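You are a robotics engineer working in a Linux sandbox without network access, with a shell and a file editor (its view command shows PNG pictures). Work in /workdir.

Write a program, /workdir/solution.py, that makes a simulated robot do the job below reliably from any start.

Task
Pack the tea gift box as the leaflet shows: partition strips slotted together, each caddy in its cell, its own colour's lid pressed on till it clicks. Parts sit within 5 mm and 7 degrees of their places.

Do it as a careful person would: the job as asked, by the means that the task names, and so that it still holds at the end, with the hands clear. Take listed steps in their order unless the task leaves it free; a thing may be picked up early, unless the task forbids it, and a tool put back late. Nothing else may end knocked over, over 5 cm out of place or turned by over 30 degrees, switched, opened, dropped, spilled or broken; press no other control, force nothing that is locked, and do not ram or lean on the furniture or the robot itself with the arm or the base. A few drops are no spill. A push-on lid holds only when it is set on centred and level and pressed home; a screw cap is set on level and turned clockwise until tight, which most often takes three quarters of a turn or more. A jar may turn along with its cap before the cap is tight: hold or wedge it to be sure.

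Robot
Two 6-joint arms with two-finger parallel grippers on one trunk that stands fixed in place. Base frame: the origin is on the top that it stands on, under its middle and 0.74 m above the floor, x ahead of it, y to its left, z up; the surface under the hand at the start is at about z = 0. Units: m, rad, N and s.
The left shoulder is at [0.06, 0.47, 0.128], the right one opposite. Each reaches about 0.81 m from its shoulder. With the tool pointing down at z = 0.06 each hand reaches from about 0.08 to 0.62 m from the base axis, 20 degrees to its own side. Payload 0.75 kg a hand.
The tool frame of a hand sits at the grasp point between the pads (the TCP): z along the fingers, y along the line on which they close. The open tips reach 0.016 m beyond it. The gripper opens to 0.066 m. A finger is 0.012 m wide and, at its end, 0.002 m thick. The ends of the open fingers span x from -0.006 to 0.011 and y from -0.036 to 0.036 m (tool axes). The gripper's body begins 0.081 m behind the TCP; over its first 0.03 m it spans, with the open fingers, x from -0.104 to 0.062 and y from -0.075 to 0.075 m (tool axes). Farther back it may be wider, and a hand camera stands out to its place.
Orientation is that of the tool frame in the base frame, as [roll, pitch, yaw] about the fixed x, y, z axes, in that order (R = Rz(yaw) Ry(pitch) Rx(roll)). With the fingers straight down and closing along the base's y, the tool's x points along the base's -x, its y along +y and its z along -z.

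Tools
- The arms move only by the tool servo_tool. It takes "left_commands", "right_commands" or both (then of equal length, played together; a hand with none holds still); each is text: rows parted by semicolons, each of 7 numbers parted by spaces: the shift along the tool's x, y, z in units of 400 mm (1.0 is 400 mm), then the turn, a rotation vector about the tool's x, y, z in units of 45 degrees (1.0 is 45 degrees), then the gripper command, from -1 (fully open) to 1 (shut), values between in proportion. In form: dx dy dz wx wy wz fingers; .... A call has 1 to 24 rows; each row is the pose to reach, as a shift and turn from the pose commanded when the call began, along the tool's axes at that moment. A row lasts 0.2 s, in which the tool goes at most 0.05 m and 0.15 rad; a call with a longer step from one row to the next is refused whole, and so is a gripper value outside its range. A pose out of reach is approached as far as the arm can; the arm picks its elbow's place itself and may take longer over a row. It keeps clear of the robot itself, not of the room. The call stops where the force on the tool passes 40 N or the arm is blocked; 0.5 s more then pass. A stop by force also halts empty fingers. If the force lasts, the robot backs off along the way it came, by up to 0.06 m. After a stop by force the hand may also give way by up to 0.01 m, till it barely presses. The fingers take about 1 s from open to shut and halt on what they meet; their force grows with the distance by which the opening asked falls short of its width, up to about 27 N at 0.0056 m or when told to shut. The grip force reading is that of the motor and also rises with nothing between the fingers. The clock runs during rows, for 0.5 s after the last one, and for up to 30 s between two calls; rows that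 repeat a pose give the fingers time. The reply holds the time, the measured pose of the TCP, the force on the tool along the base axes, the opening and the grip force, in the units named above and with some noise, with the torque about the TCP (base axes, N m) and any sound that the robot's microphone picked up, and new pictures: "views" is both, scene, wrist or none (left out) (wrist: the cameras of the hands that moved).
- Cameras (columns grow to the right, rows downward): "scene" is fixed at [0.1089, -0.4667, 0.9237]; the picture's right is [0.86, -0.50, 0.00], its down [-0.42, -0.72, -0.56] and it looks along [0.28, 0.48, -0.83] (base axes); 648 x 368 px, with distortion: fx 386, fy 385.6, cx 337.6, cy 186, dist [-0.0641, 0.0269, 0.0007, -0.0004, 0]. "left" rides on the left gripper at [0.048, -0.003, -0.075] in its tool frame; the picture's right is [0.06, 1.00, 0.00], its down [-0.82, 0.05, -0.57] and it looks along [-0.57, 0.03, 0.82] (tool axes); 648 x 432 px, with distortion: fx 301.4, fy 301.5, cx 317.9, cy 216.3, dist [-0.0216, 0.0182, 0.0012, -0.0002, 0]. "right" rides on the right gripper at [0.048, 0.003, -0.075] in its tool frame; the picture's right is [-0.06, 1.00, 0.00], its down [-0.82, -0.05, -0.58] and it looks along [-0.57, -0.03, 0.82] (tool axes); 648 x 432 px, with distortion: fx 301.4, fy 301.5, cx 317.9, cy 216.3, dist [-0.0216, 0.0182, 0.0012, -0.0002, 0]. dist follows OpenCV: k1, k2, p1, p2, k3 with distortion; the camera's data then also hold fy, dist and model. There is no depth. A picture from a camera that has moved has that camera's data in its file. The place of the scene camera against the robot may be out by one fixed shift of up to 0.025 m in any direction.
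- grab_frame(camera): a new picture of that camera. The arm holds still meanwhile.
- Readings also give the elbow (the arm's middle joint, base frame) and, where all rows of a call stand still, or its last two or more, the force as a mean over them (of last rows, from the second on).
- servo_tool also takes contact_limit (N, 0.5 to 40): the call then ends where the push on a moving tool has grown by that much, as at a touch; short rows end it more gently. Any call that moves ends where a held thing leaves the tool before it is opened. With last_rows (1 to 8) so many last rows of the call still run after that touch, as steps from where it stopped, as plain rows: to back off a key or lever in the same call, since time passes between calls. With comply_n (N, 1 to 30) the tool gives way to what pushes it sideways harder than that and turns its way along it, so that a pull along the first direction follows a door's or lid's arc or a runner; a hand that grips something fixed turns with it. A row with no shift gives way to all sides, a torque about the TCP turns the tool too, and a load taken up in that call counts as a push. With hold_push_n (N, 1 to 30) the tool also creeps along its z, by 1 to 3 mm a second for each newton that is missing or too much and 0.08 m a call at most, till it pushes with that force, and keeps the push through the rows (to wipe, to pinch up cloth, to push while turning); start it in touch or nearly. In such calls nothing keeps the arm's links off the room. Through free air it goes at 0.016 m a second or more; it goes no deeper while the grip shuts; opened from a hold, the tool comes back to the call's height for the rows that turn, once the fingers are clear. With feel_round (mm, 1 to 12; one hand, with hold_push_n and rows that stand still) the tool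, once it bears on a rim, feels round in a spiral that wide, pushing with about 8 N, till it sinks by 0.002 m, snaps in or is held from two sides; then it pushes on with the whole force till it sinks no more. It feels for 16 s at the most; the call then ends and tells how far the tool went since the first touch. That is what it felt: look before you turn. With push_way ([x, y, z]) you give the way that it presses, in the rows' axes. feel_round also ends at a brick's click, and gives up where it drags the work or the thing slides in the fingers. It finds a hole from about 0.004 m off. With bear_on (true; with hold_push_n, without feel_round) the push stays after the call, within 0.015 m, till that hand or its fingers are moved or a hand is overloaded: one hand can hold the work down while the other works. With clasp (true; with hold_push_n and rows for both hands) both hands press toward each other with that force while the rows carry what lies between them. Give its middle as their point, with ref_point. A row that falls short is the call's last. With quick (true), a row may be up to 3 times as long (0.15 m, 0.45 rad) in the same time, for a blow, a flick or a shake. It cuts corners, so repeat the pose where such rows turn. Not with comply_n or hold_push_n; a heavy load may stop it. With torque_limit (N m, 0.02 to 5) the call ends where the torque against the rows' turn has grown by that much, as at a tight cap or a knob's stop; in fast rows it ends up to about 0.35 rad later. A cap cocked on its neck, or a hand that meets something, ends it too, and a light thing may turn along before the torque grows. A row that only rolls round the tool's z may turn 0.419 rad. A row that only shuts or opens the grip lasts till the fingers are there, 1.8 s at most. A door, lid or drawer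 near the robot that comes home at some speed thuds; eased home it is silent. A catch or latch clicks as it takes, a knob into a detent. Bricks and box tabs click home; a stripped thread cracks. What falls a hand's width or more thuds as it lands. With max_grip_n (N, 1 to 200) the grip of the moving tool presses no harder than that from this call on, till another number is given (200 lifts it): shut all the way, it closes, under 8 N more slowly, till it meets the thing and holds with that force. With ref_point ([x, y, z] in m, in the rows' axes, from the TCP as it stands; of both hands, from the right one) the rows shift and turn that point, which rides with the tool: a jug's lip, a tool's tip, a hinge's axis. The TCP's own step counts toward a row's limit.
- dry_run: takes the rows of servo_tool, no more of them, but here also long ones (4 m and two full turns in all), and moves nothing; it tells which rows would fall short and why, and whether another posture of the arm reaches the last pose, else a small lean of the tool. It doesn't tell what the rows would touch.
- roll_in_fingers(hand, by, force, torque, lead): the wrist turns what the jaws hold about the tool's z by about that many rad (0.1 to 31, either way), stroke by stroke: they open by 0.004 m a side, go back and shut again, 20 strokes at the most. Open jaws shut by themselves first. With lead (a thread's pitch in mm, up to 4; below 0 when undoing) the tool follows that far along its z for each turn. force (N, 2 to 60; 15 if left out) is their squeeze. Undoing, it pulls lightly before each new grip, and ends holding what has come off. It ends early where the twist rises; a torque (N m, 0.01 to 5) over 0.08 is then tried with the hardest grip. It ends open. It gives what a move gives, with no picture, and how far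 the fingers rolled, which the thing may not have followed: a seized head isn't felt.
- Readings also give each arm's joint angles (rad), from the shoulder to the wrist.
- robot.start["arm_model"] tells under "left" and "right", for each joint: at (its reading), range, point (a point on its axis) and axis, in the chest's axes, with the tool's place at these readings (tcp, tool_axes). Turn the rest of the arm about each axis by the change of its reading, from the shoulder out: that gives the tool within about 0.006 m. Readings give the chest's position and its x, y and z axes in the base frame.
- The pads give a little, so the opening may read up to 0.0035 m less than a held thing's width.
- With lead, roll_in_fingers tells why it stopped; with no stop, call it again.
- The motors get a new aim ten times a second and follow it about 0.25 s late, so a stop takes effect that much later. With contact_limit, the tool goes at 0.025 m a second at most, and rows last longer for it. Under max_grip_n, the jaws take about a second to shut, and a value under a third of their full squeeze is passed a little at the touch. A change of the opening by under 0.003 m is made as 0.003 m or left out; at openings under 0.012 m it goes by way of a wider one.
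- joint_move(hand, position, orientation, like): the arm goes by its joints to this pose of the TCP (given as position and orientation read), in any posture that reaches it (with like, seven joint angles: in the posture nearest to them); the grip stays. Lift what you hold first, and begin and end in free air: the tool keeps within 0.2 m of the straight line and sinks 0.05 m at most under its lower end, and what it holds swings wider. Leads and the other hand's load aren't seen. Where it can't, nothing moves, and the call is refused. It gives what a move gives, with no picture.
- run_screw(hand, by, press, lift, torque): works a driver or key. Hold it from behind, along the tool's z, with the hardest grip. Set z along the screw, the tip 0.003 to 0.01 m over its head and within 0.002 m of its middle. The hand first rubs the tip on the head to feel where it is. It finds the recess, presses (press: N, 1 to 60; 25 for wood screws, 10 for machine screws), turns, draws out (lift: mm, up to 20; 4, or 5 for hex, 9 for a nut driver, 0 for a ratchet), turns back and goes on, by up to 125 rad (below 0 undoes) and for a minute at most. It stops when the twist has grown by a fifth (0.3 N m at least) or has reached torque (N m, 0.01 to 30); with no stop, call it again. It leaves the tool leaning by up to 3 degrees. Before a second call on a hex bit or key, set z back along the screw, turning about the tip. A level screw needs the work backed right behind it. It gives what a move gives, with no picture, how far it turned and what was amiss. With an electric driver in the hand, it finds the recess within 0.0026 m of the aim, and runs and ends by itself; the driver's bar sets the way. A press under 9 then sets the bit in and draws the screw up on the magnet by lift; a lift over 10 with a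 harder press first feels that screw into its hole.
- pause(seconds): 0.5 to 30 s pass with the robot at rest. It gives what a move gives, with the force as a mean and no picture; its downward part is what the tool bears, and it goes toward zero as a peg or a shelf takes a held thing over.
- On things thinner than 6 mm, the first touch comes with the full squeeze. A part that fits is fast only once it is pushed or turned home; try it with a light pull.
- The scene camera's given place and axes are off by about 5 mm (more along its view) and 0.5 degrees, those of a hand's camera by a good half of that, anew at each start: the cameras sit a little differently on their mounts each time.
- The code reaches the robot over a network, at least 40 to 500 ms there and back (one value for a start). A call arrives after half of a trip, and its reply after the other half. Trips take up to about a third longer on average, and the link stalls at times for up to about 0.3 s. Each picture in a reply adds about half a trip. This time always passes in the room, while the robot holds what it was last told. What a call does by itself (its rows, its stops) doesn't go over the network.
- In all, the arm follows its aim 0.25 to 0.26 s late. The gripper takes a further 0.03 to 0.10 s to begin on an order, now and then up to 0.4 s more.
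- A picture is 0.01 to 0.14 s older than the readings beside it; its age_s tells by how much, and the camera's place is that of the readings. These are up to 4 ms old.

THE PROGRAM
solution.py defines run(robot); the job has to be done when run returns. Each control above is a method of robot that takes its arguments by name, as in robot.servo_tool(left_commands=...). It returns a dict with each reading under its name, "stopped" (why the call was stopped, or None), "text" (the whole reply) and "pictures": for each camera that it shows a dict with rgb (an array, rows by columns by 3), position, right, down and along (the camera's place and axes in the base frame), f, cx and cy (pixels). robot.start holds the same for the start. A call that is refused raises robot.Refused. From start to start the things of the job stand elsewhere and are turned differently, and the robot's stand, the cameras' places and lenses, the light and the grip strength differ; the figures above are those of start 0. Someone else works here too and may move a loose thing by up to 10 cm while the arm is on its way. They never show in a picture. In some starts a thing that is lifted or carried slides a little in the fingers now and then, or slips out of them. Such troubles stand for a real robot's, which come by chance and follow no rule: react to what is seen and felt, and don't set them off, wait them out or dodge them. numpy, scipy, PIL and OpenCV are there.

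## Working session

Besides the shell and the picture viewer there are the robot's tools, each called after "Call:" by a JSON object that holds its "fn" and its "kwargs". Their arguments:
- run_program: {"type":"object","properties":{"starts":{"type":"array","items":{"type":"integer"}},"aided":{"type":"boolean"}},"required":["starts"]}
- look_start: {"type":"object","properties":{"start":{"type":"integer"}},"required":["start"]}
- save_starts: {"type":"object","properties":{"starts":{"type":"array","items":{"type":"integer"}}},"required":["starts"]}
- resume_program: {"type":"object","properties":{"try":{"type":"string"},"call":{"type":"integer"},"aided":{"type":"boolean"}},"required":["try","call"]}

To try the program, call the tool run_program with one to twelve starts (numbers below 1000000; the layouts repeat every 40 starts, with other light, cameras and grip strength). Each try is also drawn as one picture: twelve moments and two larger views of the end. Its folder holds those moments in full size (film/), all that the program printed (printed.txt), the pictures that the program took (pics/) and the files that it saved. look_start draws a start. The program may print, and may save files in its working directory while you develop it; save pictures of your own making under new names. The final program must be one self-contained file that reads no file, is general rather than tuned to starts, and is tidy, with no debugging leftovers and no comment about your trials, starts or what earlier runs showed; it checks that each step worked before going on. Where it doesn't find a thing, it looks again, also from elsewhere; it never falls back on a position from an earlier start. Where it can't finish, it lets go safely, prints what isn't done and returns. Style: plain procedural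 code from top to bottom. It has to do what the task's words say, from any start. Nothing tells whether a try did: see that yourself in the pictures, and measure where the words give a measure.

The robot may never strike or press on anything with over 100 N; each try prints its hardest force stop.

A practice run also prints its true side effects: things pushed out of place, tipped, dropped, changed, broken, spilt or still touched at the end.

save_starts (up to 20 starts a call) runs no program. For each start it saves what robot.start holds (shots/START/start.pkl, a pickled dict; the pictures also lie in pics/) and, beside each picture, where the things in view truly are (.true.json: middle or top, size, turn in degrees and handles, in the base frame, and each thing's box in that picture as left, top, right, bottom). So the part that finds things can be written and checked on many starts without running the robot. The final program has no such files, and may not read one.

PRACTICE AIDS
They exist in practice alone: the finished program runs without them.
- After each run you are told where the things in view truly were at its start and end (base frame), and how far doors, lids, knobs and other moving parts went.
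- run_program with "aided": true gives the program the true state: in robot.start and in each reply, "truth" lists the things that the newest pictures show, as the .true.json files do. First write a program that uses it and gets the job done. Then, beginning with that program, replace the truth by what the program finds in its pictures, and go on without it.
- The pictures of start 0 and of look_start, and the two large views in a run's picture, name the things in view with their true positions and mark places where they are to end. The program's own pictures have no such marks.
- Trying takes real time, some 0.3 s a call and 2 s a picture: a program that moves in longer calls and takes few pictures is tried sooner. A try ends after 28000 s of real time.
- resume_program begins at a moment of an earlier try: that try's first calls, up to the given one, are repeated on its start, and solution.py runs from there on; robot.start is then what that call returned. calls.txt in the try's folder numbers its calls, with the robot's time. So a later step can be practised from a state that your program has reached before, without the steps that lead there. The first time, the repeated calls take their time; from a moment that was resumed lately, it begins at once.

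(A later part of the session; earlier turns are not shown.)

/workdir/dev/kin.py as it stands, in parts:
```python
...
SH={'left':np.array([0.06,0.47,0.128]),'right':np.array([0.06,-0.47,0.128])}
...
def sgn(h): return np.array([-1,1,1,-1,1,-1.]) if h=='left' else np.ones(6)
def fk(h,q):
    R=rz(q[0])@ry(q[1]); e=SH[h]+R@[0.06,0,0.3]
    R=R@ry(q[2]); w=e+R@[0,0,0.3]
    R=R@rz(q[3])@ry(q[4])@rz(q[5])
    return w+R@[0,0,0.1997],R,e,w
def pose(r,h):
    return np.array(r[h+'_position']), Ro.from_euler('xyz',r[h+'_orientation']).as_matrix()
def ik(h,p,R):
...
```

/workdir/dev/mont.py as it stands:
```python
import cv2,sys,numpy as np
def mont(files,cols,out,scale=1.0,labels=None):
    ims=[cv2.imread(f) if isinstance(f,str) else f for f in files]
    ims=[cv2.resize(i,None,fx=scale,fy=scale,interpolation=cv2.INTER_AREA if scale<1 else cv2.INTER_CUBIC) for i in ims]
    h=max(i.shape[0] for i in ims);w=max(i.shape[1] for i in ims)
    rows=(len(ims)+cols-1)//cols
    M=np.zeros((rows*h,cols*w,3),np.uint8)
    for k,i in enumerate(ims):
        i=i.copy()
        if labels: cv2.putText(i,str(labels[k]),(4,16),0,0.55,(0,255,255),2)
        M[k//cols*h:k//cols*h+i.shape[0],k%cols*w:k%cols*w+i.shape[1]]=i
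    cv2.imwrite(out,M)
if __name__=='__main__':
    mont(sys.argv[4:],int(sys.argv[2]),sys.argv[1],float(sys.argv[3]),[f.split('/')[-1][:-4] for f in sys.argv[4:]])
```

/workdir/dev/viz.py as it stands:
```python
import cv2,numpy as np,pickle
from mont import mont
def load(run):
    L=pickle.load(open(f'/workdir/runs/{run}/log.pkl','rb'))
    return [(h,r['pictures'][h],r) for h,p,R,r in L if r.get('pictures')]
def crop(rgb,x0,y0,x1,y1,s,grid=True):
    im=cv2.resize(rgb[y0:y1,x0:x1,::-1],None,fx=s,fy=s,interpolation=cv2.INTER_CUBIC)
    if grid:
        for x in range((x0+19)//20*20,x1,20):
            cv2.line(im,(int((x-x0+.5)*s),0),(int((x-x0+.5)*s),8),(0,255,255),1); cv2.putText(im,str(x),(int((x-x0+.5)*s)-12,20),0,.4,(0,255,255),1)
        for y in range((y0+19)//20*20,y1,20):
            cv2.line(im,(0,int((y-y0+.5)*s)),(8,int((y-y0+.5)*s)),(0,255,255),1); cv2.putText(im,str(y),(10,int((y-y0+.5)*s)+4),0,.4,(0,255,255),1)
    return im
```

View /workdir/tmp/m1.png

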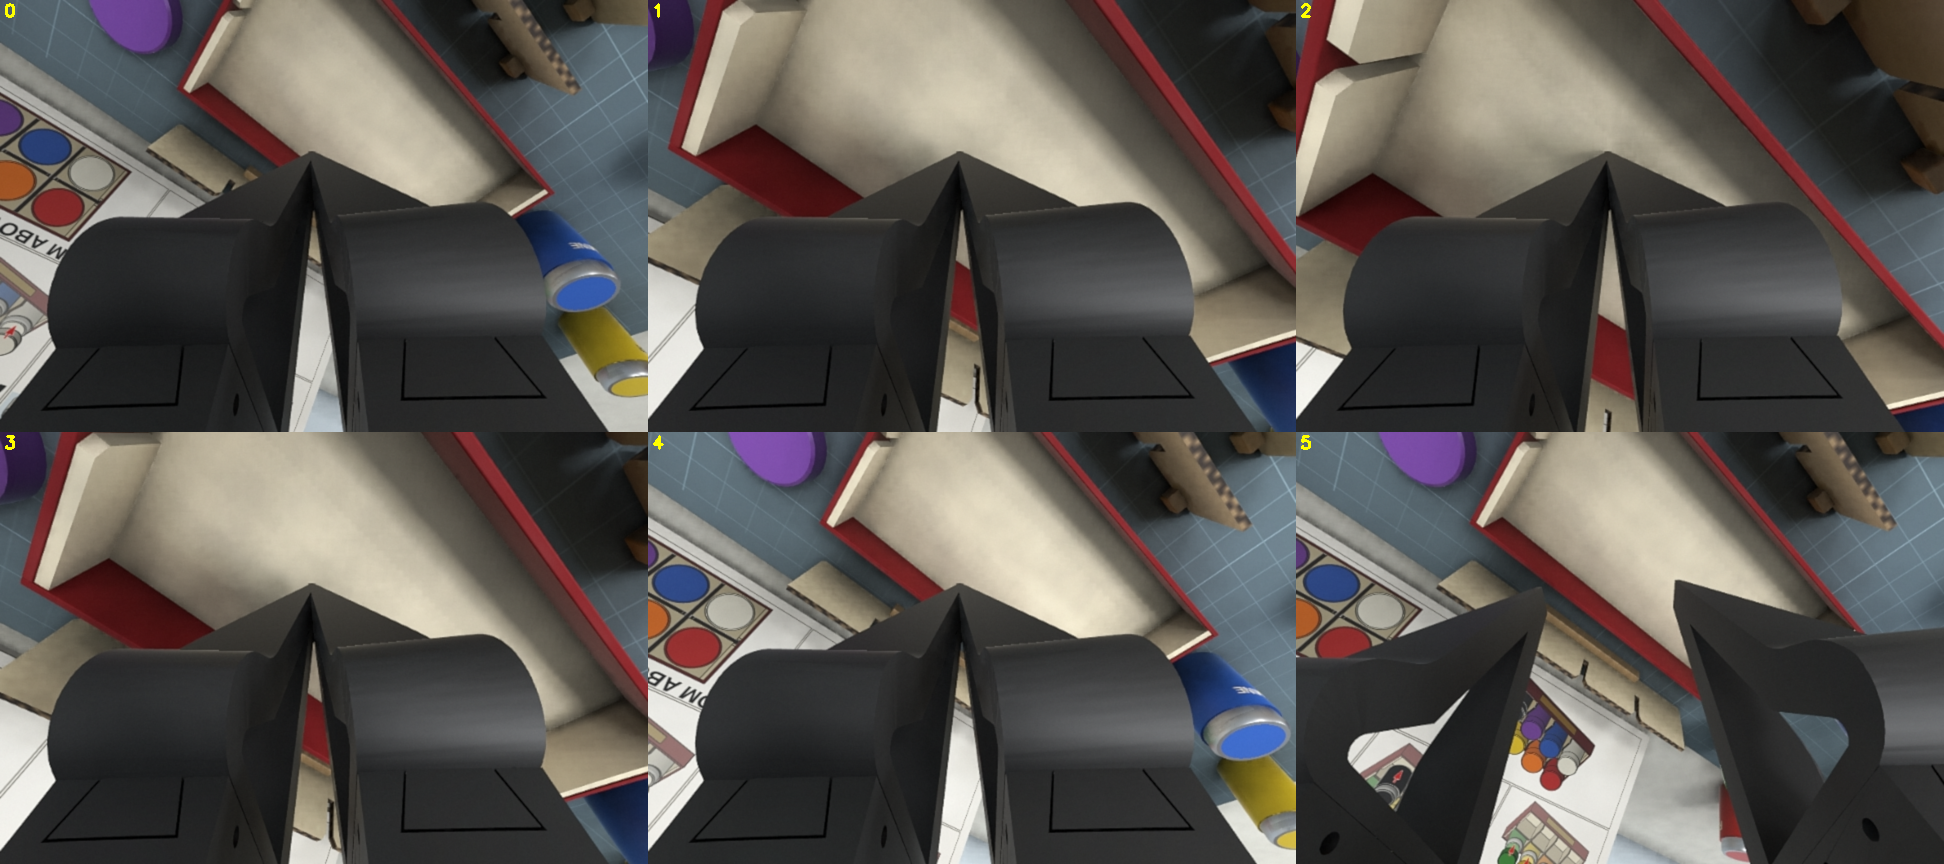

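```bash
cd /workdir; cat > tmp/lag2.py <<'EOF'
import sys; sys.path.insert(0,'/workdir/dev')
from kin import *
import pickle
from scipy.optimize import least_squares
np.set_printoptions(linewidth=200,suppress=True,precision=1)
for s in (0,4,7):
    D=pickle.load(open(f'/workdir/runs/009_start{s}/lag.pkl','rb'))
    for h in SH:
        d=[x for x in D if x[0]==h]
        q0=np.array([x[2] for x in d]);qc=np.array([x[3] for x in d]);qm=np.array([x[4] for x in d]);dz=np.array([x[1] for x in d])
        mv=(qm-q0)*1000; P=[fk(h,q)[:2] for q in qc]; sel=(dz!=.05)[:,None]&(abs(mv)>6); p0=np.array([.32,.15*np.sign(SH[h][1]),.22])
        def lag(x):
            E=Ro.from_rotvec(x[3:6]/1000).as_matrix()
            return (np.array([ik(h,E@(p-p0)+p0+x[:3]/1000,E@R) for p,R in P])-qm)*1000
        def f(x):
            l=lag(x); return np.r_[((l-x[6:12]-x[12:18]*np.sign(mv))*np.where(sel,1,.4)*(dz!=.05)[:,None]).ravel(),x[6:12]*[3,.1,.1,3,.1,3]]
        x=least_squares(f,np.zeros(18),diff_step=None).x
        r=lag(x)-x[6:12]-x[12:18]*np.sign(mv)
        print(s,h,'E',x[:6],'mid',x[6:12],'half',x[12:],'sd',np.array([r[sel[:,j],j].std() if sel[:,j].any() else 0 for j in range(6)]))
        if s==0 and h=='left':
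            l=lag(x)
            for z in (0,.03,.05):
              for k in np.argsort(qm[:,1]):
                if dz[k]==z: print(dz[k],(qm[k]).round(2).tolist(),mv[k],l[k])
EOF
python tmp/lag2.py
```

```text
0 left E [  0.9  -0.4   8.  -14.5 -12.2   0.2] mid [ -0.  -10.1 -12.5   0.4   2.4  -0.1] half [-0.3  8.6  8.   2.1  4.3  2.8] sd [0.  3.7 2.7 2.2 2.1 3.4]
0.0 [-0.76, -0.51, 2.39, -0.01, 1.24, -0.02] [  -2.2   35.3  142.3    0.5 -180.2   -4.5] [-2.4  0.2 -2.8  4.3  2.8 -4.7]
0.0 [-0.35, -0.36, 2.32, -0.32, 0.94, 0.95] [   2.9   42.2  131.7  -36.1 -175.1   64.1] [-0.4  0.1 -7.6 -0.  -1.8  2.3]
0.0 [-0.86, -0.32, 2.25, -0.11, 1.05, 0.62] [  -1.5   43.8  130.8  -10.7 -183.8   25.2] [ 0.4 -4.7 -2.3 -0.3 -0.8 -1.7]
0.0 [-1.26, -0.24, 2.18, 0.13, 1.06, -0.74] [  -0.6   43.4  121.3   13.5 -173.9  -29.4] [-3.9  1.9 -5.8  3.2 -1.1 -5.9]
0.0 [-0.68, -0.12, 2.06, -0.13, 1.06, 0.73] [  -0.9   25.2  125.7   -9.2 -161.4   22.6] [ 3.4 -0.2 -4.4 -3.6 -3.6  4.9]
0.0 [-1.34, -0.06, 2.03, 0.32, 0.95, -0.98] [   3.    53.    94.6   30.4 -152.5  -51.4] [ 4.  -4.8 -2.5  4.  -2.  -2.4]
0.0 [-0.52, -0.05, 1.98, -0.08, 1.05, 0.45] [   0.1   24.8  118.4   -7.8 -164.    16.8] [ 0.9  1.4 -8.1 -5.  -0.5  5.3]
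0.0 [-0.83, -0.01, 1.96, -0.34, 1.01, 1.14] [   0.5   55.5   96.1  -30.4 -150.6   60.3] [ 1.6 -7.  -0.3 -0.9 -4.1 -0.1]
0.0 [-1.25, 0.0, 1.94, 0.35, 1.02, -1.15] [   1.6   29.7  115.8   29.8 -152.4  -61.8] [ 1.   1.5 -5.6  4.  -3.2 -4.5]
0.0 [-0.62, 0.01, 1.89, -0.01, 1.22, -0.81] [  -1.9   41.6  108.5   -0.4 -159.1   -1.7] [ 0.5 -1.8 -5.2  0.5  1.2  0.6]
0.0 [-0.66, 0.02, 1.87, -0.0, 1.24, -0.2] [  -0.4   39.6  106.5    0.7 -153.1   -8. ] [ 0.8 -1.   2.1 -1.9 -7.1  1.6]
0.0 [-1.22, 0.05, 1.89, 0.28, 0.94, -0.81] [  -3.1   44.4  109.2   31.1 -154.   -54. ] [ 6.1  0.6 -7.6 -0.1 -2.3  3.6]
0.0 [-0.74, 0.07, 1.85, 0.24, 0.92, -0.71] [  -3.5   45.6  101.    26.5 -152.7  -51.3] [-2.  -1.4 -5.3  2.8 -3.  -3.2]
0.0 [-1.04, 0.08, 1.81, -0.12, 1.11, 0.74] [   2.6   12.8  124.6   -8.9 -151.9   20.3] [ 1.3 -0.9 -6.1  0.7 -1.2  1. ]
0.0 [-0.73, 0.12, 1.79, -0.19, 0.91, 0.56] [   2.    43.2  103.5  -20.7 -151.8   38.3] [ 1.6 -2.6 -6.1 -2.6 -2.6 -1.2]
0.0 [-1.14, 0.12, 1.75, -0.14, 1.15, 0.98] [  -1.9   10.3  125.    -6.9 -157.1   20.4] [ 1.6  1.  -4.1 -6.9 -2.5  9.8]
0.0 [-0.47, 0.14, 1.72, -0.01, 1.27, -0.65] [   0.8   39.3  105.5    0.8 -152.4   -0.4] [-2.  -0.8 -2.6  0.5 -1.9 -4.8]
0.0 [-0.49, 0.22, 1.61, -0.01, 1.3, -0.67] [   0.2   35.6  107.    -0.1 -149.6    0.9] [ 0.  -4.  -3.  -2.3 -3.  -2.2]
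0.0 [-1.09, 0.25, 1.61, 0.22, 0.99, -0.67] [  -0.2   41.9  101.2   18.4 -144.7  -36.1] [-2.5 -4.8 -4.6  7.5  1.2 -8.3]
0.0 [-1.27, 0.27, 1.54, 0.09, 1.16, -0.5] [   1.    24.9  113.     4.9 -146.9  -10.1] [ 0.7 -1.1 -5.4  5.2 -2.7 -6.6]
0.0 [-1.11, 0.37, 1.39, 0.0, 1.38, -0.33] [  -0.4   19.4  113.9   -0.3 -138.2   -1.3] [-0.9 -1.1 -7.7  2.  -3.1 -3.4]
0.0 [-1.07, 0.46, 1.25, 0.11, 1.28, -0.65] [   1.8   20.3  117.2    2.4 -144.   -10.5] [ 4.6 -4.2 -4.5  2.7 -1.3 -4.6]
0.03 [-0.76, -0.54, 2.33, -0.01, 1.35, -0.02] [  0.4 -26.  -63.6   1.3 109.1  -3.8] [ -2.7  -6.5 -19.7   3.6   7.4  -2.4]
0.03 [-0.35, -0.39, 2.26, -0.3, 1.05, 0.92] [ -0.8 -27.7 -58.3  17.7 101.2 -34. ] [  2.5 -10.2 -23.5   3.1   5.1  -2.2]
0.03 [-0.86, -0.34, 2.2, -0.11, 1.15, 0.61] [  0.8 -26.5 -55.7   1.6 101.3  -8.4] [  1.1 -13.7 -20.4   3.2   6.5  -5. ]
0.03 [-1.27, -0.26, 2.12, 0.13, 1.16, -0.74] [ -3.2 -18.6 -58.8  -2.   98.5   5. ] [ -1.2 -15.1 -18.   -2.1   6.    4.6]
0.03 [-0.68, -0.14, 2.0, -0.13, 1.16, 0.73] [  6.6 -15.9 -51.1  -0.2  91.1  -2.1] [ -3.8 -19.6 -22.    3.7   6.2  -9.6]
0.03 [-1.33, -0.08, 1.97, 0.31, 1.04, -0.96] [  2.8 -20.  -50.8 -14.3  90.3  27.7] [  1.5 -22.6 -17.1  -2.4   4.1   7. ]
0.03 [-0.52, -0.06, 1.92, -0.08, 1.14, 0.45] [  0.2 -13.  -51.9   0.   90.1  -4.4] [  1.5 -17.8 -24.   -1.4  10.3   1.4]
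0.03 [-0.83, -0.03, 1.91, -0.33, 1.09, 1.1] [  0.6 -20.3 -42.9  12.4  83.4 -34.1] [  1.6 -20.5 -21.4   3.    5.9  -4.1]
0.03 [-1.25, -0.01, 1.89, 0.33, 1.1, -1.12] [ -0.3 -10.7 -53.4 -13.1  85.6  27.2] [ -0.7 -22.2 -16.4   0.3   4.2   3. ]
0.03 [-0.62, 0.0, 1.84, -0.01, 1.32, -0.81] [  0.7 -10.9 -52.6  -0.7  90.5  -0.4] [  0.3 -21.  -18.6   0.9   6.7   0.2]
0.03 [-0.66, 0.01, 1.83, -0.0, 1.32, -0.2] [ -1.  -15.1 -41.5   0.6  81.   -1.8] [  1.8 -16.7 -24.3  -1.7   8.6   2.3]
0.03 [-1.21, 0.04, 1.84, 0.26, 1.02, -0.78] [  5.4 -11.3 -47.6 -14.9  84.4  28.2] [  0.1 -22.5 -22.3  -1.3   7.4   3.8]
0.03 [-0.74, 0.06, 1.8, 0.22, 1.01, -0.68] [  0.2 -13.6 -47.5 -12.3  84.3  23.5] [ -2.5 -20.1 -20.2  -0.6   3.8  -0. ]
0.03 [-1.04, 0.08, 1.76, -0.12, 1.19, 0.74] [ -0.   -7.7 -47.3   0.5  83.3  -5.7] [  0.7 -23.1 -24.5   5.4   9.8  -6.7]
0.03 [-0.73, 0.11, 1.74, -0.18, 1.0, 0.54] [  1.8  -9.6 -48.7   9.7  82.5 -16.1] [ -0.  -24.4 -21.2   0.7   6.3  -5.5]
0.03 [-1.14, 0.12, 1.7, -0.14, 1.23, 0.97] [ -1.2  -5.6 -47.2   0.1  79.   -8.2] [  1.4 -20.6 -23.3  -2.4  10.2   4.2]
0.03 [-0.47, 0.14, 1.66, -0.01, 1.35, -0.65] [ -1.5  -0.9 -55.2   1.4  84.4  -0.4] [ -1.2 -25.6 -15.4   0.1   7.8  -5. ]
0.03 [-0.49, 0.22, 1.56, -0.0, 1.39, -0.67] [ -0.6  -0.9 -54.2   1.5  83.2  -1.4] [  1.3 -27.  -17.4  -3.7   5.3  -1.1]
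0.03 [-1.1, 0.25, 1.56, 0.22, 1.07, -0.66] [ -1.7  -3.4 -47.9  -4.6  79.2  12.4] [ -1.2 -28.7 -20.1   1.4   9.8   1.8]
0.03 [-1.28, 0.27, 1.49, 0.09, 1.25, -0.5] [ -3.1  -1.1 -52.5   0.8  84.4  -0.8] [  2.3 -22.4 -22.7   1.1   4.7   3.7]
0.03 [-1.11, 0.37, 1.33, 0.0, 1.46, -0.33] [  1.1  -1.9 -58.9  -0.6  80.9  -0.6] [ -1.7 -16.8 -23.    2.3   7.9  -4.1]
0.03 [-1.06, 0.46, 1.18, 0.11, 1.37, -0.65] [  2.2  -1.3 -66.1   1.6  85.3   3.9] [  2.  -17.8 -15.1  -1.    2.7   0.3]
0.05 [-0.76, -0.55, 2.25, -0.01, 1.42, -0.02] [ -28.4 -668.9  513.2  174.6  424.1 -555.6] [-3.7 -6.6 -4.6  6.3  8.5 -8.5]
0.05 [-0.35, -0.4, 2.2, -0.28, 1.12, 0.89] [ 539.6 -597.5  860.  -283.3 -508.1 1775.6] [  6.  -11.7  -8.1  -3.1   1.1   5.6]
0.05 [-0.86, -0.36, 2.12, -0.1, 1.23, 0.6] [-368.5 -584.4  568.7  -95.1 -154.1 1267.3] [-4.6 -9.9 -3.7 -0.2 -2.5 -0.5]
0.05 [-1.26, -0.29, 2.06, 0.12, 1.23, -0.72] [-603.4 -299.3  237.9  121.5  -89.8 -522. ] [ -5.5  -3.7 -12.2   5.9   1.7  -8.4]
0.05 [-0.68, -0.15, 1.93, -0.12, 1.22, 0.71] [ 380.6 -614.5  756.3 -224.6 -145.3 1353.6] [  3.5 -22.9  -1.3  -3.6   4.9   7.2]
0.05 [-1.34, -0.12, 1.93, 0.29, 1.11, -0.93] [-713.5 -117.2   96.3  295.9 -212.5 -128.4] [  5.2  -4.  -24.8   3.    6.3   7. ]
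0.05 [-0.52, -0.08, 1.86, -0.08, 1.21, 0.44] [ -43.4 -219.2  200.3  -69.7 -148.8 1086.3] [  1.4 -16.9 -13.5  -4.5   4.5   7.1]
0.05 [-0.82, -0.06, 1.86, -0.31, 1.16, 1.08] [ 388.1 -100.9   24.4 -575.3  135.2 1860.4] [  1.1   0.2 -20.9  -1.6   3.   -0.5]
0.05 [-0.62, -0.03, 1.79, -0.0, 1.38, -0.81] [ -107.2    25.3  -133.1    79.4   244.7 -1256.9] [  0.5  -1.1 -19.7  -0.1   7.1   0.7]
0.05 [-1.25, -0.03, 1.83, 0.32, 1.17, -1.08] [  22.8 -304.8  343.7  228.9  -78.4 -587.4] [  1.7 -17.7  -6.6   5.6   0.7  -6.5]
0.05 [-0.66, -0.02, 1.77, -0.0, 1.39, -0.19] [  99.9  517.7 -558.8    2.4   34.1 -168. ] [  1.1  -2.2 -14.7  -1.4   3.9  -3.5]
0.05 [-1.21, -0.0, 1.78, 0.25, 1.09, -0.76] [ -865.4   383.9  -479.2   547.     43.8 -1684.1] [  1.5  -0.8 -15.7   3.7   3.   -0.4]
0.05 [-0.74, 0.03, 1.75, 0.21, 1.08, -0.66] [  -59.1   160.5  -249.2   336.1   -78.4 -1390.4] [ -4.   -0.9 -19.5   4.8   1.6  -7.7]
0.05 [-1.05, 0.07, 1.69, -0.11, 1.26, 0.72] [  49.3 -182.1  128.5 -332.5  192.3 1380.4] [  3.1 -28.1  -2.4   1.1   3.9   1.2]
0.05 [-0.74, 0.08, 1.69, -0.17, 1.06, 0.52] [ 512.8   84.3 -196.3 -504.8  -36.7 1632.8] [  4.1  -2.  -19.7  -4.1   2.4   1.4]
0.05 [-0.47, 0.1, 1.62, -0.01, 1.42, -0.65] [ 264.4   37.4 -186.8 -233.5  406.6   32.1] [ -1.7   4.4 -22.1   1.1   6.5  -4.5]
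0.05 [-1.14, 0.11, 1.63, -0.14, 1.31, 0.95] [ -25.3 -262.8  309.  -138.2 -154.8 1284.7] [ -1.7 -26.   -0.8  -4.3  -1.7   5.7]
0.05 [-0.49, 0.18, 1.51, -0.0, 1.45, -0.67] [ 847.8  260.9 -464.5 -309.1  405.6  285.7] [  1.3   0.2 -21.4  -3.1   4.2  -0.3]
0.05 [-1.09, 0.21, 1.51, 0.21, 1.13, -0.64] [ -267.6   233.1  -399.6   531.5    36.6 -1739.9] [ -3.5   0.8 -22.1   7.6   7.5  -6.2]
0.05 [-1.27, 0.25, 1.43, 0.08, 1.31, -0.49] [ -229.5   169.   -326.    204.7   117.8 -1223.8] [  0.3  -5.6 -18.1   4.6   4.2  -0.7]
0.05 [-1.11, 0.35, 1.27, 0.0, 1.52, -0.33] [-254.7  690.1 -918.2  110.1  363.  -945.3] [ -1.2  -2.1 -30.4   0.5  14.8  -3.3]
0.05 [-1.07, 0.44, 1.13, 0.11, 1.42, -0.64] [ 199.   700.7 -986.3  -21.3  265.1   93.2] [  6.1   4.2 -35.3  -0.3  14.    4. ]
0 right E [ -0.5  -1.6  10.3  14.2 -13.3  -0.2] mid [ -0.  -19.6  -9.9   0.1   9.3  -0.6] half [-0.8  9.1  9.1  1.3  4.9  0.7] sd [3.  3.9 4.3 2.9 3.8 4.2]
4 left E [  0.3   0.1   7.2 -13.4 -10.4   0.9] mid [ -0.  -11.6 -10.5  -0.2   4.2   0.5] half [0.9 9.  8.4 2.3 3.8 2.7] sd [1.7 3.1 2.7 2.7 2.8 3. ]
4 right E [ -0.2  -0.7   9.2  17.5 -14.   -0.4] mid [  0.  -15.1  -8.8  -0.2   1.   -0.7] half [0.7 8.4 8.4 2.1 3.5 3.6] sd [1.9 4.  2.5 2.1 2.7 3.8]
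7 left E [  0.5   0.4   9.  -13.6 -11.4   2.4] mid [ -0.  -13.3 -11.9  -0.2   5.8  -1.3] half [-0.3  8.2  8.2  2.   3.9  2.6] sd [0.  3.8 3.3 2.5 3.2 3.7]
7 right E [  0.7  -0.1  13.1  19.2 -12.5  -3.5] mid [  0.  -15.4 -22.8   0.9  14.5   0.9] half [-0.9  7.9  9.5  2.   3.5  2.8] sd [2.6 3.8 3.7 3.8 4.1 4.3]
```

```bash
cd /workdir; cat > tmp/lag3.py <<'EOF'
import sys; sys.path.insert(0,'/workdir/dev')
from kin import *
import pickle
np.set_printoptions(linewidth=200,suppress=True,precision=2)
L=pickle.load(open('/workdir/runs/009_start0/log.pkl','rb'))
for h in SH:
    Q=np.array([r[h+'_joint angles'] for hh,p,R,r in L if hh==h])[:,[0,1,3,4,5,6]]
    print(np.abs(np.exp(2j*np.pi*Q/(2*np.pi/4096)).mean(0)))
    E=np.array([(ik(h,*pose(r,h))-np.array(r[h+'_joint angles'])[[0,1,3,4,5,6]]*sgn(h))*1000 for hh,p,R,r in L if hh==h]); print(E.mean(0),E.std(0))
for hh,p,R,r in L[70:90]: print(r['left_position'],r['left_orientation'],r['left_joint angles'],r['left_gripper_width'])
print(L[80][3]['text'])
EOF
python tmp/lag3.py; cat runs/007_start10/printed.txt | head -40; ls runs/007_start10 runs/008_start10
```

```text
[0.03 0.16 0.15 0.12 0.25 0.15]
[-0.09 -1.56  1.95 -0.01 -0.9  -0.78] [0.86 0.77 0.93 1.03 1.12 1.24]
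[0.07 0.18 0.1  0.25 0.12 0.18]
[ 0.01 -1.56  2.07  0.09 -0.99  0.87] [0.66 0.82 1.   1.13 1.13 1.21]
[0.2483, 0.3, 0.2489] [-3.137, 0.002, 2.438] [0.73, -0.347, 0.0, 1.859, 0.005, 1.63, 0.026] 0.0659
[0.2482, 0.3, 0.249] [-3.137, 0.002, 2.438] [0.73, -0.349, 0.0, 1.859, 0.005, 1.63, 0.026] 0.0659
[0.2482, 0.3001, 0.2491] [-3.137, 0.002, 2.438] [0.73, -0.349, 0.0, 1.859, 0.005, 1.63, 0.026] 0.0659
[0.2482, 0.3002, 0.2491] [-3.137, 0.004, 2.438] [0.73, -0.349, 0.0, 1.859, 0.005, 1.63, 0.026] 0.0659
[0.2482, 0.3003, 0.2492] [-3.137, 0.004, 2.438] [0.73, -0.349, 0.0, 1.859, 0.005, 1.63, 0.026] 0.0659
[0.2481, 0.3003, 0.2493] [-3.137, 0.004, 2.438] [0.73, -0.349, 0.0, 1.859, 0.005, 1.63, 0.026] 0.0659
[0.2481, 0.3004, 0.2493] [-3.137, 0.004, 2.438] [0.73, -0.351, 0.0, 1.859, 0.005, 1.63, 0.026] 0.0659
[0.2481, 0.3005, 0.2494] [-3.137, 0.004, 2.438] [0.73, -0.351, 0.0, 1.859, 0.005, 1.632, 0.026] 0.0659
[0.248, 0.3005, 0.2495] [-3.137, 0.004, 2.438] [0.73, -0.351, 0.0, 1.859, 0.005, 1.632, 0.026] 0.0659
[0.248, 0.3005, 0.2495] [-3.137, 0.004, 2.44] [0.73, -0.351, 0.0, 1.859, 0.005, 1.632, 0.026] 0.0659
[0.248, 0.3006, 0.2496] [-3.137, 0.004, 2.44] [0.73, -0.351, 0.0, 1.859, 0.005, 1.632, 0.026] 0.0659
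[0.2478, 0.301, 0.2497] [-3.137, 0.004, 2.44] [0.73, -0.351, 0.0, 1.859, 0.003, 1.632, 0.026] 0.0659
[0.2478, 0.3011, 0.2497] [-3.138, 0.004, 2.44] [0.73, -0.351, 0.0, 1.859, 0.003, 1.632, 0.026] 0.0659
[0.2478, 0.3011, 0.2498] [-3.138, 0.004, 2.44] [0.73, -0.353, 0.0, 1.859, 0.003, 1.632, 0.026] 0.0659
[0.2478, 0.3012, 0.2498] [-3.138, 0.005, 2.44] [0.73, -0.353, 0.0, 1.859, 0.003, 1.632, 0.026] 0.0659
[0.2478, 0.3012, 0.2499] [-3.138, 0.005, 2.44] [0.73, -0.353, 0.0, 1.859, 0.003, 1.632, 0.026] 0.0659
[0.2477, 0.3012, 0.2499] [-3.138, 0.005, 2.44] [0.73, -0.353, 0.0, 1.859, 0.003, 1.632, 0.026] 0.0659
[0.2477, 0.3012, 0.25] [-3.138, 0.005, 2.44] [0.73, -0.353, 0.0, 1.859, 0.003, 1.632, 0.026] 0.0659
[0.2477, 0.3013, 0.25] [-3.138, 0.005, 2.44] [0.73, -0.353, 0.0, 1.859, 0.003, 1.632, 0.026] 0.0659
[0.2477, 0.3013, 0.25] [-3.138, 0.005, 2.44] [0.73, -0.353, 0.0, 1.859, 0.003, 1.632, 0.026] 0.0659
time: 159.4
left_position: [0.248, 0.3006, 0.2496]
left_orientation: [-3.137, 0.004, 2.44]
left_contact_force: [1.6, -1.6, -0.6]
left_torque: [-0.09, -0.04, 0.0]
left_gripper_width: 0.0659
left_gripper_force: 0.0
left_joint angles: [0.73, -0.351, 0.0, 1.859, 0.005, 1.632, 0.026]
left_elbow: [0.0251, 0.5019, 0.4299]
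right_position: [0.2238, -0.0318, 0.1433]
right_orientation: [-3.119, 0.339, -2.665]
right_contact_force: [1.6, 1.8, -6.7]
right_torque: [0.35, -0.17, 0.11]
right_gripper_width: 0.0659
right_gripper_force: 0.1
right_joint angles: [1.326, 0.255, 0.0, 1.557, -0.295, 1.136, 0.951]
right_elbow: [0.0921, -0.3409, 0.4029]
right joints allow a turn about the tool's z of: [2.094, -4.014]
chest position: [0.0002, 0.0001, 0.128]
chest axes: [[1.0, 0.0, 0.0], [0.0, 1.0, 0.0], [0.0, 0.0, 1.0]]
left t 3.0 [   0.3    0.4    0.2] err [   2.1   -0.5   -1.5] deg [  -0.4   -0.0    0.2] F [7.2, -1.7, 4.1] w 0.0661  
plain2 [   0.3    0.7    1.1] [   0.5    0.6    5.1] [  -1.8   -1.3    5.9    1.2   -5.6   -1.4] [   0.8   11.5    5.7    2.2    5.1    2.0]
plain6 [   0.5   -0.2   -2.5] [   0.5    1.4    6.2] [   0.5   -8.2    5.6   -0.6   -4.6    0.8] [   2.7   13.3    4.4    3.7    3.6    4.8]
plain12 [   0.3    0.0    1.4] [   0.5    1.1    5.1] [   1.0   -0.2    4.9   -2.8   -4.2    1.9] [   2.8    9.2    3.4    2.5    3.3    4.6]
dither [  -0.2    0.2   -4.0] [   0.8    0.8    1.1] [  -0.2   -8.3    1.0   -0.5   -2.4    1.1] [   1.6    1.4    2.1    1.6    2.3    3.1]
Traceback (most recent call last):
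  File "solution.py", line 27, in run
    r=send(qs+[q0]);pm,Rm=pose(r,h);E.append(rz(q0[0]).T@(pm-p0)*1000);Q.append((q0-ik(h,pm,Rm))*1000)
  File "solution.py", line 13, in send
    r=robot.servo_tool(right_commands=';'.join(rows));A.cmd[h]=(p,R);return r
Refused: row 5 steps farther than a row can; nothing moved
runs/007_start10:
calls.txt
film
film.png
pics
printed.txt
solution.py

runs/008_start10:
calls.txt
film
film.png
log.pkl
pics
printed.txt
solution.py
```

```bash
cd /workdir/dev; python -c "
from viz import *
P=load('005_start10')
mont([crop(P[12][1]['rgb'],270,0,648,190,2.5,False),crop(P[10][1]['rgb'],130,0,508,190,2.5,False),crop(P[11][1]['rgb'],130,0,508,190,2.5,False),crop(P[14][1]['rgb'],130,0,508,190,2.5,False),crop(P[30][1]['rgb'],130,0,508,190,2.5,False),crop(P[36][1]['rgb'],130,0,508,190,2.5,False)],2,'/workdir/tmp/m1.png')
"
```

```text
(no output)
```

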